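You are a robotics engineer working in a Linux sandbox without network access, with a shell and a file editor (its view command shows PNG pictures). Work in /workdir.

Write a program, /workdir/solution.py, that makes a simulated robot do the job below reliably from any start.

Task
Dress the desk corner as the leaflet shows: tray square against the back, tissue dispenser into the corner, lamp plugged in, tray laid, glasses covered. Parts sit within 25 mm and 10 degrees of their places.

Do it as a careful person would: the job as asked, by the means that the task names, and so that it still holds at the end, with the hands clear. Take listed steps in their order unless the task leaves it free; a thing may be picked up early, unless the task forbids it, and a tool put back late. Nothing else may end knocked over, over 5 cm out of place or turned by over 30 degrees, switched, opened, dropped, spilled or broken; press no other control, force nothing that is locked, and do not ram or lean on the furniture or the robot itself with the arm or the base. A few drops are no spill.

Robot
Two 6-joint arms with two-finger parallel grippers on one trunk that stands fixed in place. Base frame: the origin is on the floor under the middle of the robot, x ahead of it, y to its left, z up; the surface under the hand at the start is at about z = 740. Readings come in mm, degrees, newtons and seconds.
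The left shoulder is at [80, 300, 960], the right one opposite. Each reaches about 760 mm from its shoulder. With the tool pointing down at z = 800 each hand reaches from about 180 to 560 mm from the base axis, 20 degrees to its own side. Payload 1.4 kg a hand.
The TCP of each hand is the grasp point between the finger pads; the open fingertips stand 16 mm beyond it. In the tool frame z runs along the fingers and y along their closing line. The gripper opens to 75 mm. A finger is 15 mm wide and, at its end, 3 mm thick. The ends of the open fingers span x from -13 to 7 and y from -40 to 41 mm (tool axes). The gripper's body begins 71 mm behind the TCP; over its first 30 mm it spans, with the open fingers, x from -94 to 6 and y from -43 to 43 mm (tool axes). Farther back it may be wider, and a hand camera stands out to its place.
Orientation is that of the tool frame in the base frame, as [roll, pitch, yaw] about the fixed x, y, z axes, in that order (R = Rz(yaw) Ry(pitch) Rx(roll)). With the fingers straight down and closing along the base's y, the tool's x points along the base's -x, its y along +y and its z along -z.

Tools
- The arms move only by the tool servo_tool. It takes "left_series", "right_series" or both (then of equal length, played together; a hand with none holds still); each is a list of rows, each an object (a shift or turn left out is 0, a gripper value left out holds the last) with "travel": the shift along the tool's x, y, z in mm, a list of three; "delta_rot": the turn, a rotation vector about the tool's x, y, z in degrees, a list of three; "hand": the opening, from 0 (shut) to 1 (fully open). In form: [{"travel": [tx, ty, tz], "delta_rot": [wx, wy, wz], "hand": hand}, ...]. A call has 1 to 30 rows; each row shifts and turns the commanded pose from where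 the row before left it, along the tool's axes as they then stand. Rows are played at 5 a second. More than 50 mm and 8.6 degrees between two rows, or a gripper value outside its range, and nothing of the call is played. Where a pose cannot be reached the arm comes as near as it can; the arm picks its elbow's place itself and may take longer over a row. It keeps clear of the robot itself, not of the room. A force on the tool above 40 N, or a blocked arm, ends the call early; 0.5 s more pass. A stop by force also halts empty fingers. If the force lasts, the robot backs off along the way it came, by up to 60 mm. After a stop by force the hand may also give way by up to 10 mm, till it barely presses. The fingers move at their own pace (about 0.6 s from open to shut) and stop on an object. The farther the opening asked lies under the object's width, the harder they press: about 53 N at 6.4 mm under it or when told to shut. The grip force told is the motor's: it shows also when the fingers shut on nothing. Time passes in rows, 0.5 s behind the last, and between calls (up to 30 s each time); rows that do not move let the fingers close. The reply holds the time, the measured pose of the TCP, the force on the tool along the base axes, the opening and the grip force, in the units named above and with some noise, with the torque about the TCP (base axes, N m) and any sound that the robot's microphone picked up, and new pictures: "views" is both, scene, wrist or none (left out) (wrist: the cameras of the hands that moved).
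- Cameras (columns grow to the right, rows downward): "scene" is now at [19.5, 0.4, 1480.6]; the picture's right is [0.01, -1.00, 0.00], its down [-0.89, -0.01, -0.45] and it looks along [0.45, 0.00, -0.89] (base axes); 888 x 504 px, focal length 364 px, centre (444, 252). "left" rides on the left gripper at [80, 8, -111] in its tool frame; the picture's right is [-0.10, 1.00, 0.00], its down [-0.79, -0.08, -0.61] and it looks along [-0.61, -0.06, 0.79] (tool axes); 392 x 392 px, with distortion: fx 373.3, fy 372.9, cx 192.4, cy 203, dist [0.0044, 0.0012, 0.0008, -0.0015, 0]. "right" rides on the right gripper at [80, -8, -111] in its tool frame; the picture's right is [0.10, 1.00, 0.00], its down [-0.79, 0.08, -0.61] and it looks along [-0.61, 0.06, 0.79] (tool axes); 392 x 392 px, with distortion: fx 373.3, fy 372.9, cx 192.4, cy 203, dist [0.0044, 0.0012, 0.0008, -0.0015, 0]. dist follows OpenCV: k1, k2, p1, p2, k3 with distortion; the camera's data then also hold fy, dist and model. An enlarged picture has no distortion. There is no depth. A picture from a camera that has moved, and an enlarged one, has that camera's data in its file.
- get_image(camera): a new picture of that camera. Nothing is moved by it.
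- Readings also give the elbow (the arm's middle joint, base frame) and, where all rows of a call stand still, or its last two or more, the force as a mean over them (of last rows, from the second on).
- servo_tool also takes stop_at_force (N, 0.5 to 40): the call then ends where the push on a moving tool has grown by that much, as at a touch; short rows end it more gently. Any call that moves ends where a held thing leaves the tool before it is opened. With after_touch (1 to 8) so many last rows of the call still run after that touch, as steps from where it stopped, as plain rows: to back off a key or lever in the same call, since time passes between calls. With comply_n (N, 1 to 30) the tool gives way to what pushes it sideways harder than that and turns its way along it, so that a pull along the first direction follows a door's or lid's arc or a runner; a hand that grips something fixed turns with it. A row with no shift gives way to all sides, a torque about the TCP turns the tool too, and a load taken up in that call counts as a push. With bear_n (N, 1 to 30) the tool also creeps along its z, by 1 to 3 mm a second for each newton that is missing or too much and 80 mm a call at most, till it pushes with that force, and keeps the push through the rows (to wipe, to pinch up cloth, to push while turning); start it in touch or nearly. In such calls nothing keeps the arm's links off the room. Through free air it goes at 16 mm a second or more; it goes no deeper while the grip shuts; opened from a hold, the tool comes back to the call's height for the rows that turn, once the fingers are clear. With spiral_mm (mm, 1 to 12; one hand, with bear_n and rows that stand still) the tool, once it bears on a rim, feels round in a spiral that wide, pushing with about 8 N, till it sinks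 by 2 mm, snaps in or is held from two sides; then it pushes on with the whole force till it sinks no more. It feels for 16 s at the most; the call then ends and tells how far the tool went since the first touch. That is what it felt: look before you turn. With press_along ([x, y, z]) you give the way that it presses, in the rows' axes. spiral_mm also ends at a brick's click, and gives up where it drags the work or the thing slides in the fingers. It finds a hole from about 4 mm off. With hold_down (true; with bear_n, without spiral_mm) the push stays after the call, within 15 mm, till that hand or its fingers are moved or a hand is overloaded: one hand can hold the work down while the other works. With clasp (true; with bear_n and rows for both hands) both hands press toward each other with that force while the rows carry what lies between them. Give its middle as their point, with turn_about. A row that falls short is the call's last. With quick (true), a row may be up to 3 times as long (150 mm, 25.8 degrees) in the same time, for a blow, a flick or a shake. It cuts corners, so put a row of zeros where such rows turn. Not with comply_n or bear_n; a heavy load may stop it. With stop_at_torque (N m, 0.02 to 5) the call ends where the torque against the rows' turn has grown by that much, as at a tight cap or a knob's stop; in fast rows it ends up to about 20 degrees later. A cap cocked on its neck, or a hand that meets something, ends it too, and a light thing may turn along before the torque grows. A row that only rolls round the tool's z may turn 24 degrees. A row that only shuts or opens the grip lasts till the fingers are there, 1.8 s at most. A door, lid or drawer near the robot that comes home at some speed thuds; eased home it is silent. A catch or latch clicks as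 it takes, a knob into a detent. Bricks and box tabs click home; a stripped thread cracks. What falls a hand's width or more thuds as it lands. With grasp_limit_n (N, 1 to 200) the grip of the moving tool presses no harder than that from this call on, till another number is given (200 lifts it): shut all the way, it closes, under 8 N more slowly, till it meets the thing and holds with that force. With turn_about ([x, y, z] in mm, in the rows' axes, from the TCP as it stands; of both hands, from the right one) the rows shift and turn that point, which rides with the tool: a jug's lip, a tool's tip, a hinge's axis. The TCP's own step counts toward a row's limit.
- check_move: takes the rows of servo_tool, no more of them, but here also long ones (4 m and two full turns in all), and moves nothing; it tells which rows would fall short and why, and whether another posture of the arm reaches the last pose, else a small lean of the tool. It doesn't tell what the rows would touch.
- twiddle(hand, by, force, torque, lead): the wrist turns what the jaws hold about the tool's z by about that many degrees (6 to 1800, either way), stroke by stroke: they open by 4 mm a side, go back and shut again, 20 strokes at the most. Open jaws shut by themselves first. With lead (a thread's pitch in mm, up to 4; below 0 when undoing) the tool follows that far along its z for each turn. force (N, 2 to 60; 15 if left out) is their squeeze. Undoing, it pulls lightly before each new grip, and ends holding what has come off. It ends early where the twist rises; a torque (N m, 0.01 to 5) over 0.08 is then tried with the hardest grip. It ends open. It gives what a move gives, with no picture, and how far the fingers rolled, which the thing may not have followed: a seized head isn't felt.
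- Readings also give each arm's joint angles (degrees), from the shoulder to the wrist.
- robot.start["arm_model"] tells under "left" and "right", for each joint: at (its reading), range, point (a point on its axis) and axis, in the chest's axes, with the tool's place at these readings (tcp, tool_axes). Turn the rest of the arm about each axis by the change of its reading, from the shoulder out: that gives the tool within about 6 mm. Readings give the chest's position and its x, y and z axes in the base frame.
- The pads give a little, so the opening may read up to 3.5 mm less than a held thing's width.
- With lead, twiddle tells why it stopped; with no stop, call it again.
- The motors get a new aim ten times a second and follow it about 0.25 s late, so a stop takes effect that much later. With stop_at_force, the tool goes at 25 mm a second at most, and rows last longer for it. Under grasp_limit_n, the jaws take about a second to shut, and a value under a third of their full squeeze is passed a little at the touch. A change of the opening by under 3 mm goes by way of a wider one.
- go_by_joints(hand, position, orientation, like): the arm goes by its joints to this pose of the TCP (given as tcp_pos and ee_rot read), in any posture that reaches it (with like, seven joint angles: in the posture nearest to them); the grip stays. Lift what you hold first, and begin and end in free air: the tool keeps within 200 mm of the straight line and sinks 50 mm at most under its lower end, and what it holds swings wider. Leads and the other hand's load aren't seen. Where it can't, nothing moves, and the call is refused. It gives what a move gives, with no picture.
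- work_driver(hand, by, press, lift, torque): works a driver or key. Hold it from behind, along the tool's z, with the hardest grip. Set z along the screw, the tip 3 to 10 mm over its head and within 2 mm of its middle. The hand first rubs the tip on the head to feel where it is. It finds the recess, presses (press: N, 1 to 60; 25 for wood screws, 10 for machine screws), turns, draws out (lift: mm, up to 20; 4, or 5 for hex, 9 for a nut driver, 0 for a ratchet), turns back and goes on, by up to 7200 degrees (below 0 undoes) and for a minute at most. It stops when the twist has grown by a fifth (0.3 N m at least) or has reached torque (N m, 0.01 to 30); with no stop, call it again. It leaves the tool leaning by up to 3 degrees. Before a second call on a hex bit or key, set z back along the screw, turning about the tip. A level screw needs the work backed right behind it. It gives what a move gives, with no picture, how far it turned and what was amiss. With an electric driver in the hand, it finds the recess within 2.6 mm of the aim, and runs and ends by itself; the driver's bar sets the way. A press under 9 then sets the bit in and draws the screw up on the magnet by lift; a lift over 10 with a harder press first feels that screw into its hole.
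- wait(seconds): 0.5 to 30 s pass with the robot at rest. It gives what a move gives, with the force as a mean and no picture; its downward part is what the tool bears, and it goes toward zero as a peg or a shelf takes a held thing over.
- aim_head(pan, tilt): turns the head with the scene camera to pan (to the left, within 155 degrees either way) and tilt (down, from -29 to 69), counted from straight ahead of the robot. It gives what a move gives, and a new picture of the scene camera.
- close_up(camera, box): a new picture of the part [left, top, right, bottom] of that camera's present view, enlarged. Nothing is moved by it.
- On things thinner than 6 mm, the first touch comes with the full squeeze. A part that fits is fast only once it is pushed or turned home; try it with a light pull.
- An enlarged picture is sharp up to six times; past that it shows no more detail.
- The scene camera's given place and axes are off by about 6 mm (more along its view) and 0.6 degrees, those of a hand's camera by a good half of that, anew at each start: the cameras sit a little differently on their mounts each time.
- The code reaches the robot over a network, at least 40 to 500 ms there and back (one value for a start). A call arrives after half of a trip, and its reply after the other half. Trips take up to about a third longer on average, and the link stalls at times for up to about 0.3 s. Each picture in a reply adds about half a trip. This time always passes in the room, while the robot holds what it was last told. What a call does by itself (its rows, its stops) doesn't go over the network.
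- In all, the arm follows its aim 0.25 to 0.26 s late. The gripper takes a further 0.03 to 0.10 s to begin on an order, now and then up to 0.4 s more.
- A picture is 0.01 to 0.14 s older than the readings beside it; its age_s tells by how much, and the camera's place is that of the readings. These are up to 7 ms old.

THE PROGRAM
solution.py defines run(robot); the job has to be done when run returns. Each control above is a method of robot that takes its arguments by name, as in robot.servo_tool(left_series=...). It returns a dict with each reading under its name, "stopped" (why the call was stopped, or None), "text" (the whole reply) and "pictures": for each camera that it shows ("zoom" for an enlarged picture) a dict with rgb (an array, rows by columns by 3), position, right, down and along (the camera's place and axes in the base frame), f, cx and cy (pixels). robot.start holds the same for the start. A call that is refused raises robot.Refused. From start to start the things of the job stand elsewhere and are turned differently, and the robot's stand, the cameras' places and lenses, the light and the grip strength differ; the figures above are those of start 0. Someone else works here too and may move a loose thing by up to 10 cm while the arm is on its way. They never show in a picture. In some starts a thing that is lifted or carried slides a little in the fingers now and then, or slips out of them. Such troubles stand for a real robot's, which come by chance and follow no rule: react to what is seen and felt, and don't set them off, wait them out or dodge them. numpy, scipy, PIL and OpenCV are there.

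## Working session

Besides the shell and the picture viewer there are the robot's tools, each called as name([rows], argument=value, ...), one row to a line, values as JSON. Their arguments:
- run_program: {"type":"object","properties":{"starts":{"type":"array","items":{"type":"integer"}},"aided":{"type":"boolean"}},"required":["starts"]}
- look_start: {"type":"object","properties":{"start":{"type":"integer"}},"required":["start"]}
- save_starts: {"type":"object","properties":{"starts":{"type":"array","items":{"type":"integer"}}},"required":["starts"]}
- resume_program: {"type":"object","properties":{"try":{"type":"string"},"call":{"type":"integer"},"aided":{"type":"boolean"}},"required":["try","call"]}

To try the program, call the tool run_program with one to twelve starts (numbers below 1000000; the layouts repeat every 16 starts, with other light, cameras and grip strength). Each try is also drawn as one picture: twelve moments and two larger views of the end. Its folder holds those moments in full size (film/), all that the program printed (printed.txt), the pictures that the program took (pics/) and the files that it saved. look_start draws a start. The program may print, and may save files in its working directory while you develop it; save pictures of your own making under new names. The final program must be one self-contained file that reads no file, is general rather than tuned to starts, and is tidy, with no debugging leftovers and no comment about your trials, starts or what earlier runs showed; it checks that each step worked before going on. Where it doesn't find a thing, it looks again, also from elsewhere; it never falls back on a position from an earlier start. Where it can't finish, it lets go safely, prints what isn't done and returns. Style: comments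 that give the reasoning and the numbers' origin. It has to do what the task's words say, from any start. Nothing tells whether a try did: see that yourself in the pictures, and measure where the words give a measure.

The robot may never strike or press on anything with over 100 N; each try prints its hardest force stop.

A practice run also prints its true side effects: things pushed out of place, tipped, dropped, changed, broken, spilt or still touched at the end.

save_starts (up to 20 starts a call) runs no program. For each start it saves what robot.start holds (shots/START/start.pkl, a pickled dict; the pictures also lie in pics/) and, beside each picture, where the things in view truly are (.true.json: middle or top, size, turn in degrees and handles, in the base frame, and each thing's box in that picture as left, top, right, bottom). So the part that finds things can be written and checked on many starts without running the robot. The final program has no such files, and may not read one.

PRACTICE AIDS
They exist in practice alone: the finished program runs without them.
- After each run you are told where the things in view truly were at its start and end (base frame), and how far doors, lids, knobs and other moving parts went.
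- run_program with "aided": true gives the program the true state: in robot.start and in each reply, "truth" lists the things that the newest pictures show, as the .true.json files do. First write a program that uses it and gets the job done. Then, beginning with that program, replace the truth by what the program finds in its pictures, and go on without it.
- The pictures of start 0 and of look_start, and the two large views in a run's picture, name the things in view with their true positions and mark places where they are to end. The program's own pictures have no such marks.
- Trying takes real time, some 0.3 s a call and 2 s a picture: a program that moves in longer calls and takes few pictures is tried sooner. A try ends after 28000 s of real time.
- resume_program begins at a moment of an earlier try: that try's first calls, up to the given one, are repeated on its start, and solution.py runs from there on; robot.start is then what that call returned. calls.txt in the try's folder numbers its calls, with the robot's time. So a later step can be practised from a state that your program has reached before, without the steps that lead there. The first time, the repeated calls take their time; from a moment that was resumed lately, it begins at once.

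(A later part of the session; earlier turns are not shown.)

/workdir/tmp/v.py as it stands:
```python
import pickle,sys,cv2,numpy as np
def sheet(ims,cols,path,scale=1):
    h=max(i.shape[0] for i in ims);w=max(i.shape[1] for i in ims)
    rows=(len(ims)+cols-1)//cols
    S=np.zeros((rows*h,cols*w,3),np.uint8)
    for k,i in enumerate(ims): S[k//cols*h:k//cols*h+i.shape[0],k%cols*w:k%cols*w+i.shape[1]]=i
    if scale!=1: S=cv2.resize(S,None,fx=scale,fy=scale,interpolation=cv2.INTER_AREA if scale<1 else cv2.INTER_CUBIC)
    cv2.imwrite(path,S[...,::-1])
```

```bash
cd /workdir; cat src/h_task.py
```

```text
# ---------------------------------------------------------------------------
# The job
# ---------------------------------------------------------------------------
class Step:
    """A place on the leaflet, in the corner's frame, and the things that can fill it."""

    def __init__(self, name, things, corner, x, y, z, on=None):
        self.name, self.things, self.home, self.on = name, things, corner.T @ shift(x, y, z), on
        self.rounds, self.tries, self.accepted = 0, 0, False  # rounds: moves of any kind; tries: those into the place
        for thing in things:
            thing.homes.append(self.home)

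    def goal(self):
        under = self.on and self.on.filled_by(1)
        return shift(*(under.T - self.on.home)[:2, 3]) @ self.home if under else self.home

    def filled_by(self, share):
        """The thing that sits here within this share of the task's 25 mm and 10 degrees."""
        for thing in self.things:
            if thing.T is not None:
                off = inv(self.goal()) @ thing.T
                turned = abs(wrap(yaw_of(off), thing.period)) if thing.period else 0
                if norm(off[:3, 3]) < share * thing.allowance and max(turned, tilt_of(off)) < share * 10 * DEG:
                    return thing
        return None

    def done(self):
        """Well inside the limits is wanted; once it was, or after three tries, inside them will do."""
        self.accepted = self.filled_by(0.85 if self.accepted or self.tries >= 3 else 0.4) is not None
        return self.accepted


class Job:
    def __init__(self, robot):
        self.robot, self.desk = robot, Desk(robot)
        self.arms, self.steps, self.finished = [Arm(robot, side) for side in SIDES], [], False

    def list_steps(self):
        """The leaflet's steps in its order; the places were measured on its plan of the desk."""
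        desk, corner, floor = self.desk, self.desk.corner, Tray.FLOOR
        sides = (("left", 105), ("right", -105))
        glasses = [Step(f"the {side} tumbler", desk.tumblers, corner, -180, y, floor) for side, y in sides]
        self.steps = [Step("the tray", [desk.tray], corner, -133.5, 0, 0),
                      Step("the tissue dispenser", [desk.dispenser], corner, -114, 336, 0),
                      Step("the lamp", [desk.lamp], corner, -23.5, 0, 53.5),
                      *[Step(f"the {side} bottle", desk.bottles, corner, -64, y, floor) for side, y in sides],
                      Step("the remote", [desk.remote], corner, -149, 0, floor), *glasses,
                      *[Step(f"the {side} cover", desk.covers, corner, -180, y, floor + Cover.SEAT, glass)
                        for (side, y), glass in zip(sides, glasses)]]

    # -- getting about ------------------------------------------------------
    def go(self, arm, T):
        self.park(*[other for other in self.arms if other is not arm])
        arm.follow(plan_route(arm, T, self.desk.solids(arm.held)), STEADY if arm.held else BRISK)

    def park(self, *arms):
        for arm in arms:
            if np.abs(arm.q - arm.parked).max() > 5 * DEG:
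                goal = tool_at(arm.side, arm.parked) @ arm.error(arm.parked)
                arm.follow(plan_route(arm, goal, self.desk.solids(arm.held)), BRISK)
                arm.reset_aim(arm.parked)

    def look(self, arm, wanted=None):
        """Glance with the hand camera; the wanted thing has to be about where it is expected."""
        view, sightings = self.desk.glance(arm)
        if wanted and not (wanted in sightings and sightings[wanted].stays):
            raise Trouble(f"the {wanted.name} is not where it was")
        return view

    def vantages(self, arm):
        """Poses high over the desk, from which the hand camera looks down ahead."""
        inward = -SIDES[arm.side]
        poses = from_polar(arm.side, grid(np.arange(-60, 61, 20) * DEG * inward, (250, 330, 410), (940, 1000),
                                          np.array([-50, 0, 50]) * DEG, np.array([-15, 0, 15]) * DEG, [0]))
        q, slack = arm.postures(poses)
        return poses[(slack > 4 * DEG) & (arm.clearance(q, OPEN, self.desk.solids()) > 30)]

    def shown_from(self, arm, poses, points):
        """For each pose, which points the hand camera would show between and above the fingers."""
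        shown, hulls = [], self.desk.hulls()
        for camera in poses @ arm.mount:
            right, down, ahead = apply(inv(camera), points).T
            seen = (np.abs(right) < 0.42 * ahead) & (down > -0.45 * ahead) & (down < 0.02 * ahead)
            for hull in hulls:
                seen[seen] = ~hull.hides(camera[:3, 3], points[seen], -3)
            shown.append(seen)
        return np.array(shown)

    def get_bearings(self, arm):
        """Learn the arm's errors from three far-apart views of what the scene camera has found."""
        poses = self.vantages(arm)
        marks = np.vstack([apply(thing.T, thing.skin[::3]) for thing in self.desk.known(self.desk.leaflet)])
        merit, q = np.sqrt(self.shown_from(arm, poses, marks).sum(1)), arm.postures(poses)[0]
        for _ in range(3):
            k = merit.argmax()
            self.go(arm, poses[k])
            self.desk.seek_missing(self.look(arm), 3)
            merit *= np.minimum(norm(q - q[k]) / (70 * DEG), 1)

    def hunt(self, things):
        """Look for lost things with the hand cameras, first where the scene camera can't see."""
        desk = self.desk
        places = desk.places(25, 20) + 15 * UP
        hidden = np.any([hull.hides(desk.scene_pose[:3, 3], places) for hull in desk.hulls()], 0)
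        worth = np.where(hidden, 1.0, 0.1)
        options = [(arm, poses) for arm in self.arms for poses in [self.vantages(arm)]]
        shown = np.vstack([self.shown_from(arm, poses, places) for arm, poses in options])
        options = [(arm, T) for arm, poses in options for T in poses]
        for _ in range(14):
            if any(thing.T is not None for thing in things):
                return
            k = (shown @ worth).argmax()
            arm, T = options[k]
            self.go(arm, T)
            desk.seek_missing(self.look(arm), 3)
            worth[shown[k]] *= 0.2
        raise Trouble(f"the {things[0].name} can't be found")

    # -- taking and leaving -------------------------------------------------
    def take(self, arm, thing, grasp, turned=0.0):
        in_thing, arm.grasp = turn(2, turned) @ grasp.T, grasp
        arm.grip(grasp.opening)
        T = thing.T @ in_thing
        self.go(arm, plan_approach(arm, T, apply(T, PINCH), self.desk.solids(thing)))
        self.look(arm, thing)
        # A second look from close by, with the fingers not yet round it.
        T = thing.T @ in_thing
        arm.reach(between(arm.T, T, 3)[1])
        self.look(arm, thing)
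        T = thing.T @ in_thing
        arm.reach(T, 8)
        arm.settle(T)
        miss = twist_of(inv(arm.T) @ T)
        if norm(miss[:3]) > 5:
            raise Trouble(f"the fingers met something on the way to the {thing.name}")
        arm.grip(0 if grasp.opening > grasp.size else OPEN, thing.squeeze)
        print("DEV took", thing.name, arm.width, miss[:3])
        if not grasp.fits(arm.width):
            raise Trouble(f"the {thing.name} was not caught")
        # The pads centre it and square it; what is left of the miss lies in their plane.
        thing.T = thing.T @ turn(2, turned)
        arm.held, arm.hold = thing, twist(miss * (1, 0, 1, 0, 1, 0)) @ inv(grasp.T)

    def leave(self, arm, T):
        """Let go of the load, which rests in the pose T, and draw back."""
        thing, grasp = arm.held, arm.grasp
        arm.relax()
        arm.held, thing.T, thing.doubt = None, T, 3
        arm.grip(grasp.opening)
        arm.reach(plan_approach(arm, arm.T, apply(arm.T, PINCH), self.desk.solids(thing)), 10)
        self.look(arm)

    def stand(self, arm, height):
        self.leave(arm, standing(*arm.held.T[:2, 3], height, yaw_of(arm.held.T)))

    def lower(self, arm, place, height):
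        """From this height over the place, bring the load down till it rests there."""
        above = shift(0, 0, height) @ place
        arm.carry(above)
        arm.settle(above @ inv(arm.hold))
        arm.carry(place, 3)
        arm.carry(place, push=-1.5 * UP)
        print("DEV put", arm.held.name, twist_of(inv(place) @ arm.held.T) * (1, 1, 1, 57, 57, 57))
        return arm.held.T[2, 3] - place[2, 3] < 5

    def set_down(self, arm, place):
        self.go(arm, shift(0, 0, LIFT) @ place @ inv(arm.hold))
        self.look(arm)
        if not self.lower(arm, place, 7):
            raise Trouble(f"something lies under the {arm.held.name}")

    def transfer(self, move, step=None):
        arm, thing, desk = move.arm, move.thing, self.desk
        print("DEV move", arm.side, thing.name, round(move.cost, 1), move.place[:3, 3], move.final, thing.grasps.index(move.grasp))
        self.take(arm, thing, move.grasp, move.take_turn)
        arm.carry(shift(0, 0, LIFT) @ thing.T, 8)
        self.look(arm)
        if move.final:
            step.tries += 1
        if move.final and thing is desk.lamp:
            return self.plug_in(arm, step.goal())
        if move.final and step.on:
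            return self.cover(arm, move.place, step)
        if move.final and thing is desk.dispenser:
            # It comes down clear of both boards and is then slid against them.
            into_corner = desk.corner.T[:3, :3] @ (1, 1, 0)
            self.set_down(arm, shift(*-14 * into_corner) @ move.place)
            arm.carry(move.place, 3, 0.7 * into_corner)
            arm.carry(move.place, push=2.5 * into_corner - UP)
        else:
            self.set_down(arm, move.place)
        self.stand(arm, move.place[2, 3])

    def plug_in(self, arm, home):
        """Line the pins up by sight, let them find their holes under a light push, then press them home."""
        def at(depth):
            return home @ shift(depth - Lamp.PINS)

        def depth():
            return apply(inv(at(0)) @ arm.held.T, Lamp.TIPS)[0] - Lamp.TIPS[0]

        def press(force, goal):
            """Returns whether the plug was heard to snap in."""
            reply = arm.carry(at(goal), 1.5, force * home[:3, 0] + Lamp.weight * UP, Lamp.TIPS)
            print("DEV tips", apply(inv(at(0)) @ arm.held.T, Lamp.TIPS) - Lamp.TIPS, force, _terr(arm.held))
            return "snap" in reply["text"]

        def entered():
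            """The pins go in by 7 mm or so before they meet the contacts."""
            for force in (2.5, 5, 8):
                press(force, max(depth(), 0))
            return depth() > 4.5

        self.go(arm, at(-45) @ inv(arm.hold))
        self.look(arm)
        for _ in range(3):
            for gap in (14, 5):
                arm.carry(at(-gap))
                self.look(arm)
            arm.settle(at(-3) @ inv(arm.hold), 0.5)
            self.look(arm)
            press(0, 0)
            if entered():
                break
            # The tips bear on the face.  A spiral, wider upward where the sight is less sure, finds the holes.
            press(3, depth())
            t = np.linspace(0, 1, 60)
            offsets = shift(0, 4 * t * np.sin(7 * math.pi * t), 6 * t * np.cos(7 * math.pi * t))
            arm.follow(arm.postures(at(depth()) @ offsets @ inv(arm.hold), 2)[0], 2)
            if entered():
                break
        else:
            raise Trouble("the lamp's pins did not find their holes")
        # The contacts give way at about 16 N; much over 20 N bends the soft wrist till the servo gives up.
        if not any(press(force, min(depth() + 1, Lamp.PINS)) for force in (12, 15, 17, 19, 21, 23)):
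            raise Trouble("the lamp did not snap in")
        press(0, depth())
        self.leave(arm, home)

    def cover(self, arm, place, step):
        """The cover has 2.5 mm of play on the glass, so it is lined up by sight from just above."""
        def seat():
            return shift(*(step.goal() - place)[:3, 3]) @ place

        self.go(arm, shift(0, 0, LIFT) @ seat() @ inv(arm.hold))
        self.look(arm)
        for _ in range(3):
            arm.carry(shift(0, 0, 24) @ seat())
            self.look(arm)
            arm.settle(shift(0, 0, 22) @ seat() @ inv(arm.hold))
            self.look(arm)
            if self.lower(arm, seat(), 20):
                return self.stand(arm, place[2, 3])
        raise Trouble("the cover does not go over the glass")

    def boxes_in(self, solids, thing):
        """Whether these solids would touch the thing, or leave no good grasp of it."""
        gap = gaps(solids, apply(thing.T[None], thing.skin), 0)[0]
        if not 10 < gap < FAR:
            return gap < FAR
        now, then = [min(grasp_costs(arm, thing, thing.grasps, thing.T[None], self.desk.solids(thing) + more)[0].min()
                         for arm in self.arms) for more in ([], solids)]
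        return then > now + 4

    def move_aside(self, thing, keep_out=()):
        wanted = [solid for step in self.steps[1:] if thing not in step.things
                  for solid in step.things[0].solids_at(step.home)]
        move = plan_move(self.desk, self.arms, thing, [], [*keep_out, *wanted])
        if move is None:
            raise Trouble(f"the {thing.name} is in the way and can't be moved")
        self.transfer(move)

    def slide_tray(self, step):
        desk, tray = self.desk, self.desk.tray
        way, blockers = plan_slide(desk)
        if blockers:
            return self.move_aside(blockers[0], [Tray.bulk.at(T) for T in way])
        options = []
        for arm in self.arms:
            costs = grasp_costs(arm, tray, tray.grasps, way, desk.solids(tray))[0]
            for grasp, cost in zip(tray.grasps, costs.T):
                count = np.r_[cost, np.inf].argmax()  # how far along the way this grasp can follow
                if count > 3:
                    from_front = apply(inv(desk.corner.T) @ way[-1] @ grasp.T, PINCH)[0] < -240
                    merit = count + (4 + 2 * from_front) * (count == len(way)) - cost[0] - cost[:count].mean()
                    options.append((merit, arm, grasp, count))
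        if not options:
            raise Trouble("no rim of the tray can be reached")
        _, arm, grasp, count = max(options, key=lambda option: option[0])
        print("DEV slide", arm.side, count, tray.grasps.index(grasp), grasp.T[:3, 3])
        self.take(arm, tray, grasp)
        moved = np.cumsum(np.r_[0, norm(np.diff(apply(way, tray.skin), axis=0)).max(1)])[:count]
        for leg in np.unique(moved // 50):  # after each 50 mm, see how it has slewed in the grip
            place = way[:count][moved // 50 == leg][-1]
            arm.carry(place, 8, Tray.DRAG * unit((place - tray.T)[:3, 3]), np.zeros(3))
            self.look(arm)
            print("DEV tray", (tray.T - place)[:2, 3], twist_of(inv(arm.T) @ tray.T @ inv(arm.hold))[2:] * (1, 57, 57, 57), _terr(tray))
        if count == len(way):
            step.tries += 1
            arm.carry(way[-1], push=4.5 * desk.corner.T[:3, 0], point=np.zeros(3))  # the board squares it
            print("DEV tray", (tray.T - place)[:2, 3], _terr(tray))
        self.stand(arm, DESK_Z)

    # -- the whole ------------------------------------------------------------
    def work_on(self, step):
        desk = self.desk
        placed = [other.filled_by(0.85) for other in self.steps if other is not step]
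        things = [thing for thing in step.things if thing not in placed]
        if all(thing.T is None for thing in things):
            self.hunt(things)
        if things[0] is desk.tray:
            return self.slide_tray(step)
        goal = step.goal()
        for other in desk.known(desk.corner, desk.leaflet, desk.tray, *placed):
            if other not in things and self.boxes_in(things[0].solids_at(goal), other):
                return self.move_aside(other)
        goals = [goal, goal @ turn(2, math.pi)] if things[0].period == math.pi else [goal]
        moves = [plan_move(desk, self.arms, thing, goals) for thing in things if thing.T is not None]
        move = min(filter(None, moves), key=lambda move: move.cost, default=None)
        if move is None:
            raise Trouble(f"no way was found to bring {step.name}")
        self.transfer(move, step)

    def put_away(self, arm):
        """Stand the load at the nearest free place that the grasp allows."""
        thing = arm.held
        if not thing.lifted:
            return self.stand(arm, DESK_Z)
        if thing is self.desk.lamp and norm((thing.T - thing.homes[0])[:3, 3]) < 30:  # its pins may be in the socket
            arm.carry(thing.homes[0] @ shift(-30))
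            if norm((thing.T - thing.homes[0])[:3, 3]) < 8:
                return self.leave(arm, thing.homes[0])
        arm.carry(shift(0, 0, 20) @ thing.T)
        places, costs = stopovers(self.desk, thing, [])
        more, turns = grasp_costs(arm, thing, [arm.grasp], places, self.desk.solids(thing), 30 * DEG)
        k = (costs + more[:, 0]).argmin()
        self.set_down(arm, places[k] @ turn(2, turns[k, 0]))
        self.stand(arm, places[k, 2, 3])

    def let_down(self, arm):
        """The last resort: straight down till the load bears on something; there it is given up."""
        thing, arm.held = arm.held, None
        drop, thing.T = thing.T[2, 3] - DESK_Z, None
        arm.reach(shift(0, 0, -drop) @ arm.T, GENTLE, stop_at_force=8)

    def draw_back(self, arm):
        if np.abs(arm.q - arm.parked).max() > 5 * DEG:
            arm.relax()
            arm.grip(arm.grasp.opening if arm.grasp else OPEN)
            arm.reach(plan_approach(arm, arm.T, apply(arm.T, PINCH), self.desk.solids()), 10)

    def attempt(self, action, *arguments):
        """Returns whether the action went through."""
        try:
            action(*arguments)
            return True
        except (Trouble, self.robot.Refused) as trouble:
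            print(trouble)
            return False

    def recover(self):
        """Empty the hands and draw them back from whatever they were at."""
        for arm in self.arms:
            clear = False
            for way_out in (self.put_away, self.put_away, self.let_down):
                if arm.held and not arm.grasp.fits(arm.width):
                    arm.held.T, arm.held = None, None
                if arm.held:
                    clear = self.attempt(way_out, arm) and way_out == self.put_away
            if not clear:
                self.attempt(self.draw_back, arm)

    def prepare(self):
        for arm in self.arms:  # the hands start over a desk of which nothing is known, so they rise before they swing
            arm.follow(np.linspace(arm.q, np.r_[arm.q[0], arm.parked[1:]], 12), BRISK)
            arm.reset_aim(arm.parked)
            arm.calibrate_mount()
        self.desk.find_corner()
        self.list_steps()

    def next_move(self):
        """Look over the desk and make one move toward the first step that isn't done."""
        self.park(*self.arms)
        self.desk.survey()
        step = next((step for step in self.steps if not step.done()), None)
        self.finished = step is None or step.rounds >= 10
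        if not self.finished:
            step.rounds += 1
            self.work_on(step)

    def work(self):
        for arm in self.arms:
            if not self.attempt(self.get_bearings, arm):
                self.recover()
        troubles = 0
        while not self.finished and troubles < 20:
            if not self.attempt(self.next_move):
                troubles += 1
                self.recover()


def run(robot):
    job = Job(robot)
    if not job.attempt(job.prepare):
        print("Not done: the whole job")
        return
    job.work()
    left = [step.name for step in job.steps if not step.done()]
    print("Not done: " + ", ".join(left) if left else "The desk corner is dressed.")
```

```bash
cd /workdir; ls runs/024_start9 | grep -v -E '^[gs][0-9]{3}' ; ls runs/024_start9/film; cat runs/024_start9/printed.txt | head -50; grep -n -i "leant" runs/024_start*/dev.txt runs/022*/dev.txt | cut -c1-260 | head -30
```

```text
calls.txt
dev.txt
film
film.png
mov.pkl
pics
printed.txt
solution.py
00_0s.png
01_23s.png
02_53s.png
03_88s.png
04_115s.png
05_154s.png
06_182s.png
07_227s.png
08_284s.png
09_352s.png
10_445s.png
11_528s.png
something lies under the tissue dispenser
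something lies under the tissue dispenser
something lies under the tissue dispenser
the left arm stopped: stopped in row 1 (left hand): the force on the tool changed by as much as was asked; the commanded pose now lies on the row's line, as far along as the tool got
the left arm stopped: stopped in row 9 (left hand): the arm was blocked; the commanded pose is now the measured one
the left arm stopped: stopped in row 5 (left hand): the arm was blocked; the commanded pose is now the measured one
the left arm stopped: stopped in row 8 (left hand): the arm was blocked; the commanded pose is now the measured one
the left arm stopped: stopped in row 8 (left hand): the arm was blocked; the commanded pose is now the measured one
the left arm stopped: stopped in row 5 (left hand): the arm was blocked; the commanded pose is now the measured one
the left arm stopped: stopped in row 7 (left hand): the arm was blocked; the commanded pose is now the measured one
the left arm stopped: stopped in row 8 (left hand): the arm was blocked; the commanded pose is now the measured one
the fingers met something on the way to the tray
the left arm stopped: stopped in row 8 (left hand): the arm was blocked; the commanded pose is now the measured one
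Not done: the tray, the tissue dispenser, the lamp, the left bottle, the right bottle, the remote, the left tumbler, the right tumbler, the left cover, the right cover
calls 252 cpu 37
runs/024_start11/dev.txt:14:#61 REPLY servo_tool the left forearm leant on something, up to 7 N
runs/024_start11/dev.txt:15:#62 REPLY servo_tool the left forearm leant on something, up to 7 N
runs/024_start11/dev.txt:18:#63 REPLY servo_tool the left forearm leant on something, up to 7 N
runs/024_start11/dev.txt:20:#64 REPLY servo_tool the left forearm leant on something, up to 7 N
runs/024_start13/dev.txt:14:#58 REPLY servo_tool the left forearm leant on something, up to 8 N
runs/024_start13/dev.txt:15:#59 REPLY servo_tool the left forearm leant on something, up to 8 N
runs/024_start13/dev.txt:18:#60 REPLY servo_tool the left forearm leant on something, up to 13 N
runs/024_start13/dev.txt:20:#61 REPLY servo_tool the left forearm leant on something, up to 13 N
runs/024_start9/dev.txt:28:#103 REPLY servo_tool the left forearm leant on something, up to 21 N|stops so far: 1|stopped in row 9 (left hand): the arm was blocked; the commanded pose is now the measured one
runs/024_start9/dev.txt:46:#120 REPLY servo_tool the left forearm leant on something, up to 12 N|stops so far: 2|stopped in row 5 (left hand): the arm was blocked; the commanded pose is now the measured one
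runs/024_start9/dev.txt:64:#137 REPLY servo_tool the left forearm leant on something, up to 25 N|stops so far: 3|stopped in row 8 (left hand): the arm was blocked; the commanded pose is now the measured one
runs/024_start9/dev.txt:82:#154 REPLY servo_tool the left forearm leant on something, up to 21 N|stops so far: 4|stopped in row 8 (left hand): the arm was blocked; the commanded pose is now the measured one
runs/024_start9/dev.txt:100:#171 REPLY servo_tool the left forearm leant on something, up to 13 N|stops so far: 5|stopped in row 5 (left hand): the arm was blocked; the commanded pose is now the measured one
runs/024_start9/dev.txt:118:#188 REPLY servo_tool the left forearm leant on something, up to 18 N|stops so far: 6|stopped in row 7 (left hand): the arm was blocked; the commanded pose is now the measured one
runs/024_start9/dev.txt:136:#205 REPLY servo_tool the left forearm leant on something, up to 22 N|stops so far: 7|stopped in row 8 (left hand): the arm was blocked; the commanded pose is now the measured one
runs/024_start9/dev.txt:154:#222 REPLY servo_tool the left forearm leant on something, up to 16 N|stops so far: 7
runs/024_start9/dev.txt:155:#223 REPLY servo_tool the left forearm leant on something, up to 20 N|stops so far: 7
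runs/024_start9/dev.txt:156:#224 REPLY servo_tool the left forearm leant on something, up to 21 N|stops so far: 7
runs/024_start9/dev.txt:157:#225 REPLY servo_tool the left forearm leant on something, up to 19 N|stops so far: 7
runs/024_start9/dev.txt:159:#226 REPLY servo_tool the left forearm leant on something, up to 19 N|stops so far: 7
runs/024_start9/dev.txt:175:#242 REPLY servo_tool the left forearm leant on something, up to 23 N|stops so far: 8|stopped in row 8 (left hand): the arm was blocked; the commanded pose is now the measured one
runs/022_start1/dev.txt:26:#69 REPLY servo_tool the right forearm leant on something, up to 4 N
```

```bash
cd /workdir; cat tmp/dev.py; cat tmp/build.py; cat tmp/x0.py tmp/x1.py; cat tmp/tplan.py
```

```text
# ---- dev harness
import pickle as _pk, time as _tm, os as _os, traceback as _tb
np.set_printoptions(linewidth=200,suppress=True,precision=1)
_NAMES={'tray':'guest tray','tissue dispenser':'tissue dispenser','bottle':'mini water bottle','lamp':'plug-in lamp','cover':'glass cover','remote':'television handset','tumbler':'small tumbler'}
_S={'n':0,'truth':[], 'calls':0}
_LOG=open('dev.txt','w')
def dlog(*a): print(*a,file=_LOG,flush=True)
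_print=print
def print(*a,**k):
    if 'file' in k: return _print(*a,**k)
    dlog('#%d'%_S['calls'],*a)
    if not str(a[0]).startswith('DEV'): _print(*a,**k)
class _Spy:
    def __init__(s,r): s._r=r; s.start=r.start; s.Refused=r.Refused
    def __getattr__(s,name):
        f=getattr(s._r,name)
        def g(**k):
            _S['calls']+=1
            r=f(**k)
            if r.get('truth'): _S['truth']=r['truth']
            _S['reply']=r
            odd=[l for l in r.get('text','').splitlines() if not l.startswith(('left_','right_','chest','head','time','taken','left joints allow','right joints allow','truth'))]
            if (odd and name!='close_up') or r.get('stopped'): dlog('#%d'%_S['calls'],'REPLY',name,'|'.join(odd)[:300])
            return r
        return g
def _terr(t):
    tr=[x for x in _S['truth'] if x['name']==_NAMES.get(t.name)]
    if not tr or t.T is None: return ''
    mid=apply(t.T,(1.6 if t.name=='lamp' else 0,0,(t.skin[:,2].max())/2))
    x=min(tr,key=lambda x:norm(np.array(x['centre'])-mid))
    s='(%.0f,%.0f,%.0f'%tuple(mid-x['centre'])
    if t.period: s+=',%.0fd'%(wrap(yaw_of(t.T)-(x['yaw']+(0 if t.name.startswith('tis') else 90))*DEG,t.period)/DEG)
    return s+(' tilt%d'%x['tilt'] if x.get('tilt') else '')+')'
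def _draw(v,desk,things,k=1):
    im=cv2.resize(v.rgb,None,fx=k,fy=k,interpolation=cv2.INTER_CUBIC)
    for t in things:
        if t.T is None: continue
        for u in (v.project(t.guess(t.T,1,desk.hulls(t)).edges_in(v)[:,:3])+.5)*k-.5: cv2.circle(im,(int(u[0]*16),int(u[1]*16)),16,(255,0,0),-1,cv2.LINE_AA,4)
    return im
def _state(desk): return [(t.name,None if t.T is None else t.T.copy(),t.doubt) for t in [desk.corner,desk.leaflet]+desk.loose]
def _armstate(arm,desk): return dict({k:getattr(arm,k) for k in('side','errors','covariance','hold','q','mount','reading','width','aim','load')},held=desk.loose.index(arm.held) if arm.held else None,grasp=arm.held.grasps.index(arm.grasp) if arm.held else None)
_g=Desk.glance
def _glance(self,arm,*a,**k):
    n=_S['n']=_S['n']+1; before=_state(self); ab=_armstate(arm,self); T0=arm.T; self.last_hand=None
    view,S=_g(self,arm,*a,**k); h=self.last_hand; d=twist_of(inv(T0)@arm.T)
    _pk.dump(dict(pic=_S['reply'].get('pictures',{}).get(arm.side),reply={k:v for k,v in _S['reply'].items() if k not in('pictures','truth')},state=before,after=_state(self),arm=ab,truth=_S['truth'],wood=dict(self.wood)),open('g%03d.pkl'%n,'wb'))
    cv2.imwrite('g%03d.jpg'%n,_draw(view,self,self.known(),1.5)[...,::-1])
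    dlog('#%d'%_S['calls'],'g%03d'%n,arm.side[0],arm.T[:3,3].round(),'d',d[:3],d[3:]/DEG,'n%d sh%.2f u%.1f'%(h.seen,h.share,norm(h.u)) if h else '',*['%s%s:%.1f/%.1f/%.1f%s'%('*' if t is arm.held else '',t.name[:3],s.colour,s.guess.share,s.visible,_terr(t) if s.stays else 'X'+_terr(t)) for t,s in S.items() if s.visible>.3 or s.guess.seen>12 or t is arm.held])
    return view,S
Desk.glance=_glance
_snd=Arm.send
_MOV=[]
def _send(self,poses,*a,**k):
    q0,c0=self.q,joints_for(self.side,self.aim)[0]
    try: return _snd(self,poses,*a,**k)
    finally: _MOV.append(dict(n=_S['calls'],side=self.side,q0=q0,c0=c0,c=joints_for(self.side,poses)[0],q=self.q,held=self.held and self.held.name,k=k))
Arm.send=_send
_s=Desk.survey
def _survey(self,*a,**k):
    n=_S['n']=_S['n']+1; before=_state(self); tr=[]; oc=self.robot.close_up
    def cu(**k):
        r=oc(**k); tr.extend(r.get('truth') or []); return r
    self.robot.__dict__['close_up']=cu
    try: view=_s(self,*a,**k)
    finally: del self.robot.__dict__['close_up']
    _S['truth']=tr
    _pk.dump(dict(rgb=view.rgb,f=view.f,centre=view.centre,T=view.T,state=before,after=_state(self),truth=tr,wood=dict(self.wood)),open('s%03d.pkl'%n,'wb'))
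    cv2.imwrite('s%03d.jpg'%n,_draw(view,self,self.known())[100:850,100:1676,::-1])
    dlog('#%d'%_S['calls'],'s%03d'%n,*['%s%s'%(t.name[:3],'MISSING' if t.T is None else _terr(t) or '-') for t in self.loose])
    return view
Desk.survey=_survey
if 'run' in globals():
    _run=run
    def run(robot):
        t=_tm.process_time()
        try: _run(_Spy(robot))
        except Exception: print(_tb.format_exc()[-1500:])
        _pk.dump(_MOV,open('mov.pkl','wb')); print('calls',_S['calls'],'cpu %.0f'%(_tm.process_time()-t))
import sys,glob
src=''.join(open(f).read() for f in sorted(glob.glob('/workdir/src/[a-z]_*.py')))
for extra in sys.argv[1:]: src+='\n'+open(extra).read()
open('/workdir/solution.py','w').write(src)
compile(src,'solution.py','exec')
def _restore(robot,path):
    G=_pk.load(open(path,'rb')); r=robot.wait(seconds=.5); robot.start=r
    job=Job(robot); d=job.desk
    for t,(n,T,doubt) in zip([d.corner,d.leaflet]+d.loose,G['state']): t.T,t.doubt=T,doubt
    d.wood=G['wood']; a=[a for a in job.arms if a.side==G['arm']['side']][0]
    a.__dict__.update(G['arm'])
    if a.held is not None: a.held=d.loose[a.held]; a.grasp=a.held.grasps[a.grasp]
    job.list_steps()
    return job,a
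def _run(robot):
    job,a=_restore(robot,'/workdir/runs/022_start1/g010.pkl')
    d=job.desk; tray=d.tray; T0=tray.T.copy()
    def true(place):
        a.view(); x=[x for x in _S['truth'] if x['name']=='guest tray']
        if not x: return 'none'
        x=x[0]; return (np.array(x['centre'])-place[:3,3]-(0,0,9)).round(), round(wrap((x['yaw']+90)*DEG-yaw_of(place),math.pi)/DEG), x['tilt']
    for z,sq,lean,drag in [(12,200,0,2),(12,20,0,2),(17,200,0,2),(17,25,0,2),(17,200,24,2),(19,200,0,2)]:
        x=[x for x in _S['truth'] if x['name']=='guest tray']
        if x: x=x[0]; tray.T=standing(*x['centre'][:2],DESK_Z,yaw_of(T0)+wrap((x['yaw']+90)*DEG-yaw_of(T0),math.pi))
        g=Grasp((0,160 if z>15 else 157.5,z),180,lean,9,36); g.fits=lambda w:True; tray.squeeze=sq
        tray.grasps.append(g)
        try:
            job.take(a,tray,g); print('CONFIG',z,sq,lean,'width',a.width,true(tray.T),twist_of(inv(tray.T@g.T)@a.T)*(1,1,1,57,57,57))
            for dx,dy in [(35,0),(35,-35),(0,-35),(0,0)]:
                place=shift(dx,dy)@T0
                a.carry(place,8,drag*unit((place-tray.T)[:3,3]),np.zeros(3))
                print('   bel',(tray.T-place)[:2,3],'true',*true(place),'hand',twist_of(inv(tray.T@inv(a.hold))@a.T)[2:]*(1,57,57,57))
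            job.stand(a,DESK_Z); print('   left',*true(T0))
        except Trouble as e: print(e); job.recover()
from off import *
cams=pickle.load(open('/workdir/tmp/cams.pkl','rb'))
NAMES={'tray':'guest tray','tissue dispenser':'tissue dispenser','bottle':'mini water bottle','lamp':'plug-in lamp','cover':'glass cover','remote':'television handset','tumbler':'small tumbler'}
REM={1:(560,600,10),4:(520,700,10),9:(431,547,192),10:(552,540,180),13:(578,600,-80)}
def layout(s):
    C=cams[s]; d=Desk(None); d.corner.T=C['corner']; d.scene_pose=shift(19,0,1480); left=list(C['things'])
    d.leaflet.T=d.corner.T@standing(170,-330,0,0)
    for t in d.loose:
        k=[i for i,(n,T) in enumerate(left) if n==NAMES[t.name]]
        if not k: x,y,a=REM[s]; t.T=standing(x,y,740,a*DEG); continue
        T=left.pop(k[0])[1]; t.T=T@(turn(2,np.pi/2) if t.name=='tray' else np.eye(4)); t.T[2,3]=740
    j=Job.__new__(Job); j.desk=d; j.arms=[mkarm(x) for x in SIDES]
    for a in j.arms: a.mount=twist([80.5,8*SIDES[a.side],-110.6,*((-.4967,-.5476,1.6016) if a.side=='left' else (-.5337,-.4841,1.4154))]); a.moved_to(tool_at(a.side,a.parked))
    j.list_steps(); return j
def sim(s):
    j=layout(s); d=j.desk; out=[]
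    def transfer(move,step=None):
        a,t,g=move.arm,move.thing,move.grasp
        a.width=g.opening; a.moved_to(tool_at(a.side,a.parked)); T=t.T@turn(2,move.take_turn)@g.T; H=plan_approach(a,T,apply(T,PINCH),d.solids(t)); note=''
        try:
            plan_route(a,H,d.solids()); a.moved_to(tool_at(a.side,a.postures(shift(0,0,LIFT)@T,2)[0])); a.held,a.hold,a.width=t,inv(g.T),g.size
            P=shift(-75)@move.place if move.final and t is d.lamp else shift(-14,-14,LIFT)@move.place if move.final and t is d.dispenser else shift(0,0,LIFT+15*(t in d.covers))@move.place
            q=plan_route(a,P@g.T,d.solids(t)); note='^%d'%((tool_at(a.side,q)@a.hold)[:,2,3].max()-740)
        except Trouble as e: note='!!'+str(e)
        a.held=None; t.T=move.place
        out.append('%s%s:%s g%d c%.0f%s'%(a.side[0].upper(),'' if move.final else '(%d,%d)'%tuple(move.place[:2,3]),t.name[:3],t.grasps.index(g),move.cost,note))
    j.transfer=transfer
    class Done(Exception): pass
    def take(arm,tray,grasp):
        way,_=plan_slide(d); c=grasp_costs(arm,tray,[grasp],way,d.solids(tray))[0][:,0]; n=np.r_[c,np.inf].argmax(); tray.T=way[n-1]; out.append('%s:tray%s n%d c%.0f'%(arm.side[0].upper(),grasp.T[:2,3].round(),n,c[:n].max())); raise Done
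    j.take=take
    t0=time.time()
    while True:
        step=next((x for x in j.steps if not x.done() and x.tries<6),None)
        if step is None: break
        step.tries+=1
        try: j.work_on(step)
        except Done: pass
        except Trouble as e: out.append('!!'+str(e)); step.tries=9
    _p(s,'%.0fs'%(time.time()-t0),' | '.join(out))
_p=print
if __name__=='__main__':
    import off; off.print=lambda *a:None
    for s in map(int,sys.argv[1:]): sim(s)
```

View /workdir/runs/024_start9/film/10_445s.png

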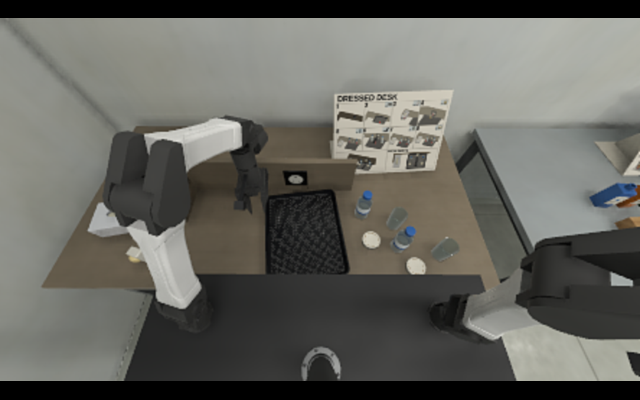

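```bash
cd /workdir; for s in 11 13; do sed -n 1,24p runs/024_start$s/dev.txt | cut -c1-230; echo; done; cat tmp/off.py
```

```text
#26 g001 l [ 299.  386. 1003.] d [-3.8  0.9 -1.5] [ 0.7 -1.5  0.9] n164 sh0.86 u1.4 des:0.0/1.0/0.0 tra:0.9/0.3/0.2X(1,-0,-0,-0d) tis:1.0/1.0/0.8(-0,0,-0,-0d) rem:1.0/0.7/0.3(2,2,1,0d)
#28 g002 l [ 251.  143. 1000.] d [-1.6  2.2  1. ] [-0.8 -0.   0.4] n166 sh0.98 u1.4 des:1.0/1.0/0.3 tra:1.0/0.9/0.3(1,-0,-0,-0d) tis:0.7/1.0/0.6(-0,1,-0,-0d)
#30 g003 l [ 443.  160. 1002.] d [-0.3 -0.2 -1. ] [-0.1  0.1  0.1] n299 sh0.97 u0.8 des:0.0/1.0/1.0 tra:1.0/0.9/0.3(0,-0,-0,-0d) bot:0.2/1.0/0.6(0,-1,0) bot:0.8/1.0/0.7(1,-1,0)
#36 g004 r [ 372.  -27. 1007.] d [-10.    1.8  -5.5] [ 3.  -1.8 -0.7] n263 sh0.93 u2.1 des:0.8/0.8/0.3 tra:1.0/1.0/0.4(-0,0,-0,-0d) tis:0.8/1.0/0.9(-0,1,-0,-0d) lam:0.6/0.8/0.7(-0,0,-0,0d tilt90)
#38 g005 r [ 185.  -82. 1001.] d [ 0.6  1.3 -0.7] [-0.2  0.4 -0.1] n206 sh1.00 u1.3 des:0.7/1.0/1.0 tra:1.0/1.0/0.5(-0,0,-0,-0d) tis:0.0/0.9/0.0(-1,1,-0,-0d)
#40 g006 r [ 296. -387.  998.] d [-0.7 -1.3 -0.5] [ 0.2 -0.1 -0.2] n216 sh0.93 u1.2 des:0.0/0.6/0.0X tra:1.0/0.8/0.2(0,0,-0,-0d) bot:1.0/1.0/0.9(0,-1,0) bot:0.4/1.0/0.3X(1,-1,0) tum:1.0/1.0/1.0(1,-1,-0) tum:0.7/1.0/0.3(-1,-1,-0)
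#47 s007 tra(1,-0,-0,-0d) tis(-0,0,-0,-0d) bot(1,-1,0) bot(1,-1,0) lam(0,0,-0,1d tilt90) cov(1,-0,1) cov(-0,-1,1) rem(2,1,0,0d) tum(1,-1,-0) tum(-0,-1,-0)
#47 DEV slide left 31 182 [  -1.  -159.5   24.5]
#51 g008 l [317. 154. 859.] d [-0.  -0.1  0.4] [-0.   0.1  0.2] n39 sh0.86 u0.7 tra:1.0/0.7/0.2(1,-1,-0,-0d) tis:0.4/1.0/0.1(-0,1,-0,-0d)
#53 g009 l [333. 151. 811.] d [ 0.6 -0.2  1.3] [-0.1  0.1 -0. ] n28 sh0.89 u0.6 tra:1.0/0.9/0.2(1,-1,-0,-1d)
#58 DEV took tray 11.8 [-1.3 -0.7 -1.1]
#60 g010 l [370. 146. 765.] d [-0. -0.  0.] [-0. -0. -0.] n6 sh1.00 u0.5 *tra:1.0/1.0/0.1X(1,0,-0,0d)
#60 DEV tray [ 5.  -3.4] [ 1.4 -0.9  1.  -0. ] (1,0,-0,0d)
#61 REPLY servo_tool the left forearm leant on something, up to 7 N
#62 REPLY servo_tool the left forearm leant on something, up to 7 N
#62 g011 l [377. 147. 765.] d [0. 0. 0.] [ 0. -0.  0.] n6 sh1.00 u0.3 *tra:1.0/1.0/0.1X(1,0,0,0d)
#62 DEV tray [-0.6 -2.7] [ 1.5 -0.7  0.3 -0. ] (1,0,0,0d)
#63 REPLY servo_tool the left forearm leant on something, up to 7 N
#63 DEV tray [ 3.5 -2.9] (4,0,0,1d)
#64 REPLY servo_tool the left forearm leant on something, up to 7 N
#67 g012 l [344. 146. 859.] d [-0.4  0.5 -0.1] [-0.  -0.1 -0.1] n41 sh0.89 u0.9 tra:1.0/0.8/0.2(2,-1,-0,0d) tis:0.3/1.0/0.1(-1,1,0,-0d)
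#74 s013 tra(4,-0,-0,0d) tis(-0,0,-0,-0d) bot(1,-1,0) bot(1,-1,0) lam(0,0,-0,1d tilt90) cov(1,-0,1) cov(-0,-1,1) rem(2,1,0,0d) tum(1,-1,-0) tum(-0,-0,-0)
#74 DEV move left tissue dispenser 3.5 [396.4 326.  740. ] True 8
#78 g014 l [353. 302. 900.] d [-1.  -1.4 -0.3] [ 0.2 -0.1  0.3] n85 sh0.85 u2.0 des:1.0/0.6/0.1X tis:1.0/1.0/0.5(-1,0,0,-0d)

#26 g001 l [ 373.   29. 1007.] d [-9.6  1.2 -6. ] [-3.3 -0.7  1.2] n369 sh0.84 u2.1 des:0.0/1.0/0.0 tra:1.0/0.8/0.3(0,-0,-0,0d) bot:0.5/1.0/1.0(-0,-1,0) bot:0.7/1.0/1.0(1,-1,0) cov:1.0/0.7/0.9(0,1,0) tum:0.7/0.7/1.0(-0,0,-0) tum:0
#28 g002 l [263. -55. 999.] d [1.9 0.1 0.7] [ 0.4 -0.1 -0.1] n323 sh0.98 u1.5 des:0.6/1.0/0.3 tra:1.0/1.0/0.3(0,0,-0,0d) bot:0.9/1.0/0.9(0,-1,0) bot:0.8/1.0/0.9(1,-1,0) cov:1.0/1.0/0.2(-0,1,0)
#30 g003 l [ 250.  462. 1000.] d [1.1 0.8 0.8] [0.2 0.1 0.1] n186 sh0.91 u0.8 des:0.0/0.9/0.0 tra:1.0/0.4/0.2X(0,0,-0,0d) tis:1.0/1.0/0.8(0,1,0,1d) lam:1.0/1.0/0.4(0,0,-0,-0d tilt90)
#35 g004 r [ 252. -137. 1004.] d [ 0.6  1.2 -2.6] [-1.3 -0.  -1.8] n299 sh0.94 u1.2 des:1.0/1.0/0.4 tra:1.0/1.0/0.3(0,0,-0,0d) bot:0.8/1.0/0.4(-0,-1,0) bot:0.9/1.0/1.0(1,-1,0) tum:0.9/0.7/0.8(1,0,-0)
#37 g005 r [ 312. -299. 1002.] d [-1.1 -0.6 -1.1] [ 0.1 -0.9 -0.3] n470 sh0.92 u1.8 des:0.6/0.9/1.0 tra:0.9/0.8/0.4(-0,1,-0,0d) bot:0.9/1.0/1.0(-0,-1,0) bot:0.9/1.0/1.0(1,-1,1) cov:1.0/1.0/0.7(-0,0,0) tum:0.9/0.9/0.8(1,-0,-0)
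#39 g006 r [ 375.  -37. 1001.] d [ 0.9 -1.  -0.9] [ 0.  -0.1  0.2] n390 sh0.96 u1.2 des:0.1/0.9/0.9 tra:1.0/1.0/0.5(-0,-0,-0,0d) tis:0.8/1.0/1.0(0,1,0,1d) lam:0.9/1.0/0.8(0,0,-0,-1d tilt90)
#46 s007 tra(0,-0,-0,0d) tis(0,0,-0,1d) bot(-0,-1,0) bot(0,-1,1) lam(0,0,-0,-1d tilt90) cov(-0,0,1) cov(0,0,1) remMISSING tum(0,1,-0) tum(-0,0,-0)
#46 DEV slide left 31 182 [  -1.  -159.5   24.5]
#50 g008 l [307. 232. 860.] d [0.5 0.9 0.4] [-0.   0.  -0.1] n38 sh0.87 u0.9 tra:1.0/0.8/0.2(0,-1,-0,0d) tis:0.1/1.0/0.1(0,0,-0,0d)
#52 g009 l [324. 229. 811.] d [ 0.3 -0.8  0.4] [0.  0.1 0.1] n31 sh0.93 u1.3 tra:1.0/0.9/0.2(1,-0,-0,0d)
#55 DEV took tray 12.2 [-0.2 -0.4 -0. ]
#57 g010 l [367. 239. 763.] d [-0.1  0.   0. ] [-0.  0. -0.] n9 sh1.00 u0.6 *tra:1.0/1.0/0.1X(2,0,0,0d)
#57 DEV tray [ 2.3 -0.4] [-1.  -0.3  1.1 -0. ] (2,0,0,0d)
#58 REPLY servo_tool the left forearm leant on something, up to 8 N
#59 REPLY servo_tool the left forearm leant on something, up to 8 N
#59 g011 l [376. 247. 766.] d [ 0.  -0.1 -0.1] [ 0. -0.  0.] n10 sh1.00 u0.5 *tra:1.0/1.0/0.1X(3,-0,-1,0d)
#59 DEV tray [-1.4 -2.1] [ 1.3 -0.3 -0.  -0. ] (3,-0,-1,0d)
#60 REPLY servo_tool the left forearm leant on something, up to 13 N
#60 DEV tray [ 2.6 -3.2] (5,-0,-1,1d)
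#61 REPLY servo_tool the left forearm leant on something, up to 13 N
#64 g012 l [340. 244. 861.] d [-0.3  0.3 -0.4] [ 0.1 -0.1 -0.1] n46 sh0.98 u0.9 tra:1.0/1.0/0.2(2,-1,-0,-0d) tis:0.4/1.0/0.1(0,0,-0,0d)
#71 s013 tra(1,0,-0,0d) tis(0,0,-0,1d) bot(-0,-1,0) bot(0,-1,0) lam(0,0,-0,-1d tilt90) cov(-0,0,1) cov(0,0,1) remMISSING tum(0,1,-0) tum(0,0,-0)
#71 DEV move left tissue dispenser 3.5 [396.5 426.  739.9] True 8
#75 g014 l [335. 370. 900.] d [-0.4 -1.4 -0.2] [0.2 0.1 0. ] n99 sh0.79 u1.4 des:0.8/0.7/0.1 tra:0.1/0.4/0.2X(1,0,-0,0d) tis:0.9/1.0/0.5(0,0,-0,1d)

import sys,pickle,time,glob;sys.path.insert(0,'/workdir/tmp')
from v import *
exec(''.join(open(f).read() for f in sorted(glob.glob('/workdir/src/[a-z]_*.py'))))
np.set_printoptions(linewidth=200,suppress=True,precision=1)
def rundir(r): return glob.glob('/workdir/runs/%03d_*'%r)[0] if isinstance(r,int) else '/workdir/runs/'+r
class FakeRobot:
    def __init__(s,pic=None): s.pic=pic
    def get_image(s,camera): return {'pictures':{camera:s.pic}}
def mkdesk(state,wood={}):
    d=Desk(None)
    for t,(n,T,doubt) in zip([d.corner,d.leaflet]+d.loose,state): t.T,t.doubt=T,doubt
    d.wood=dict(wood); return d
def mkarm(side,robot=None):
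    class R: start={side+'_tcp_pos':[300,300*SIDES[side],1030],side+'_ee_rot':[180,0,180],side+'_grip_width':75}
    a=Arm(R,side); a.robot=robot; return a
def load_g(r,n,key='state'):
    G=pickle.load(open(rundir(r)+'/g%03d.pkl'%n,'rb')); d=mkdesk(G[key],G['wood']); a=mkarm(G['arm']['side'],FakeRobot(G['pic']))
    a.__dict__.update(G['arm'])
    def send(*x,**k):
        if 'reply' in G: a.read(G['reply'])
        return {'pictures':{a.side:G['pic']}}
    a.send=send
    if a.held is not None: a.held=d.loose[a.held]; a.grasp=a.held.grasps[a.grasp] if a.grasp<len(a.held.grasps) else a.held.grasps[0]
    return d,a,G
def load_s(r,n,key='state'):
    G=pickle.load(open(rundir(r)+'/s%03d.pkl'%n,'rb')); d=mkdesk(G[key],G['wood']); T=G['T']
    v=View(dict(rgb=G['rgb'],f=G['f'],cx=G['centre'][0]+.5,cy=G['centre'][1]+.5,position=T[:3,3],right=T[:3,0],down=T[:3,1],along=T[:3,2])); v.wood=G['wood']['scene']; d.scene_pose=T
    return d,v,G
def draw(v,desk,things,k=1,samples=False):
    im=cv2.resize(v.rgb,None,fx=k,fy=k,interpolation=cv2.INTER_CUBIC)
    for t in things:
        if t.T is None: continue
        for u in (v.project(t.guess(t.T,1,desk.hulls(t)).edges_in(v)[:,:3])+.5)*k-.5: cv2.circle(im,(int(u[0]*16),int(u[1]*16)),16,(255,0,0),-1,cv2.LINE_AA,4)
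        if samples:
            for u,s in zip((v.project(apply(facing(v,t,t.T[None])[0],t.samples[:,:3]))+.5)*k-.5,t.samples): cv2.circle(im,(int(u[0]*16),int(u[1]*16)),24,(0,255,0) if s[4]>0 else (0,0,255),-1,cv2.LINE_AA,4)
    return im
```

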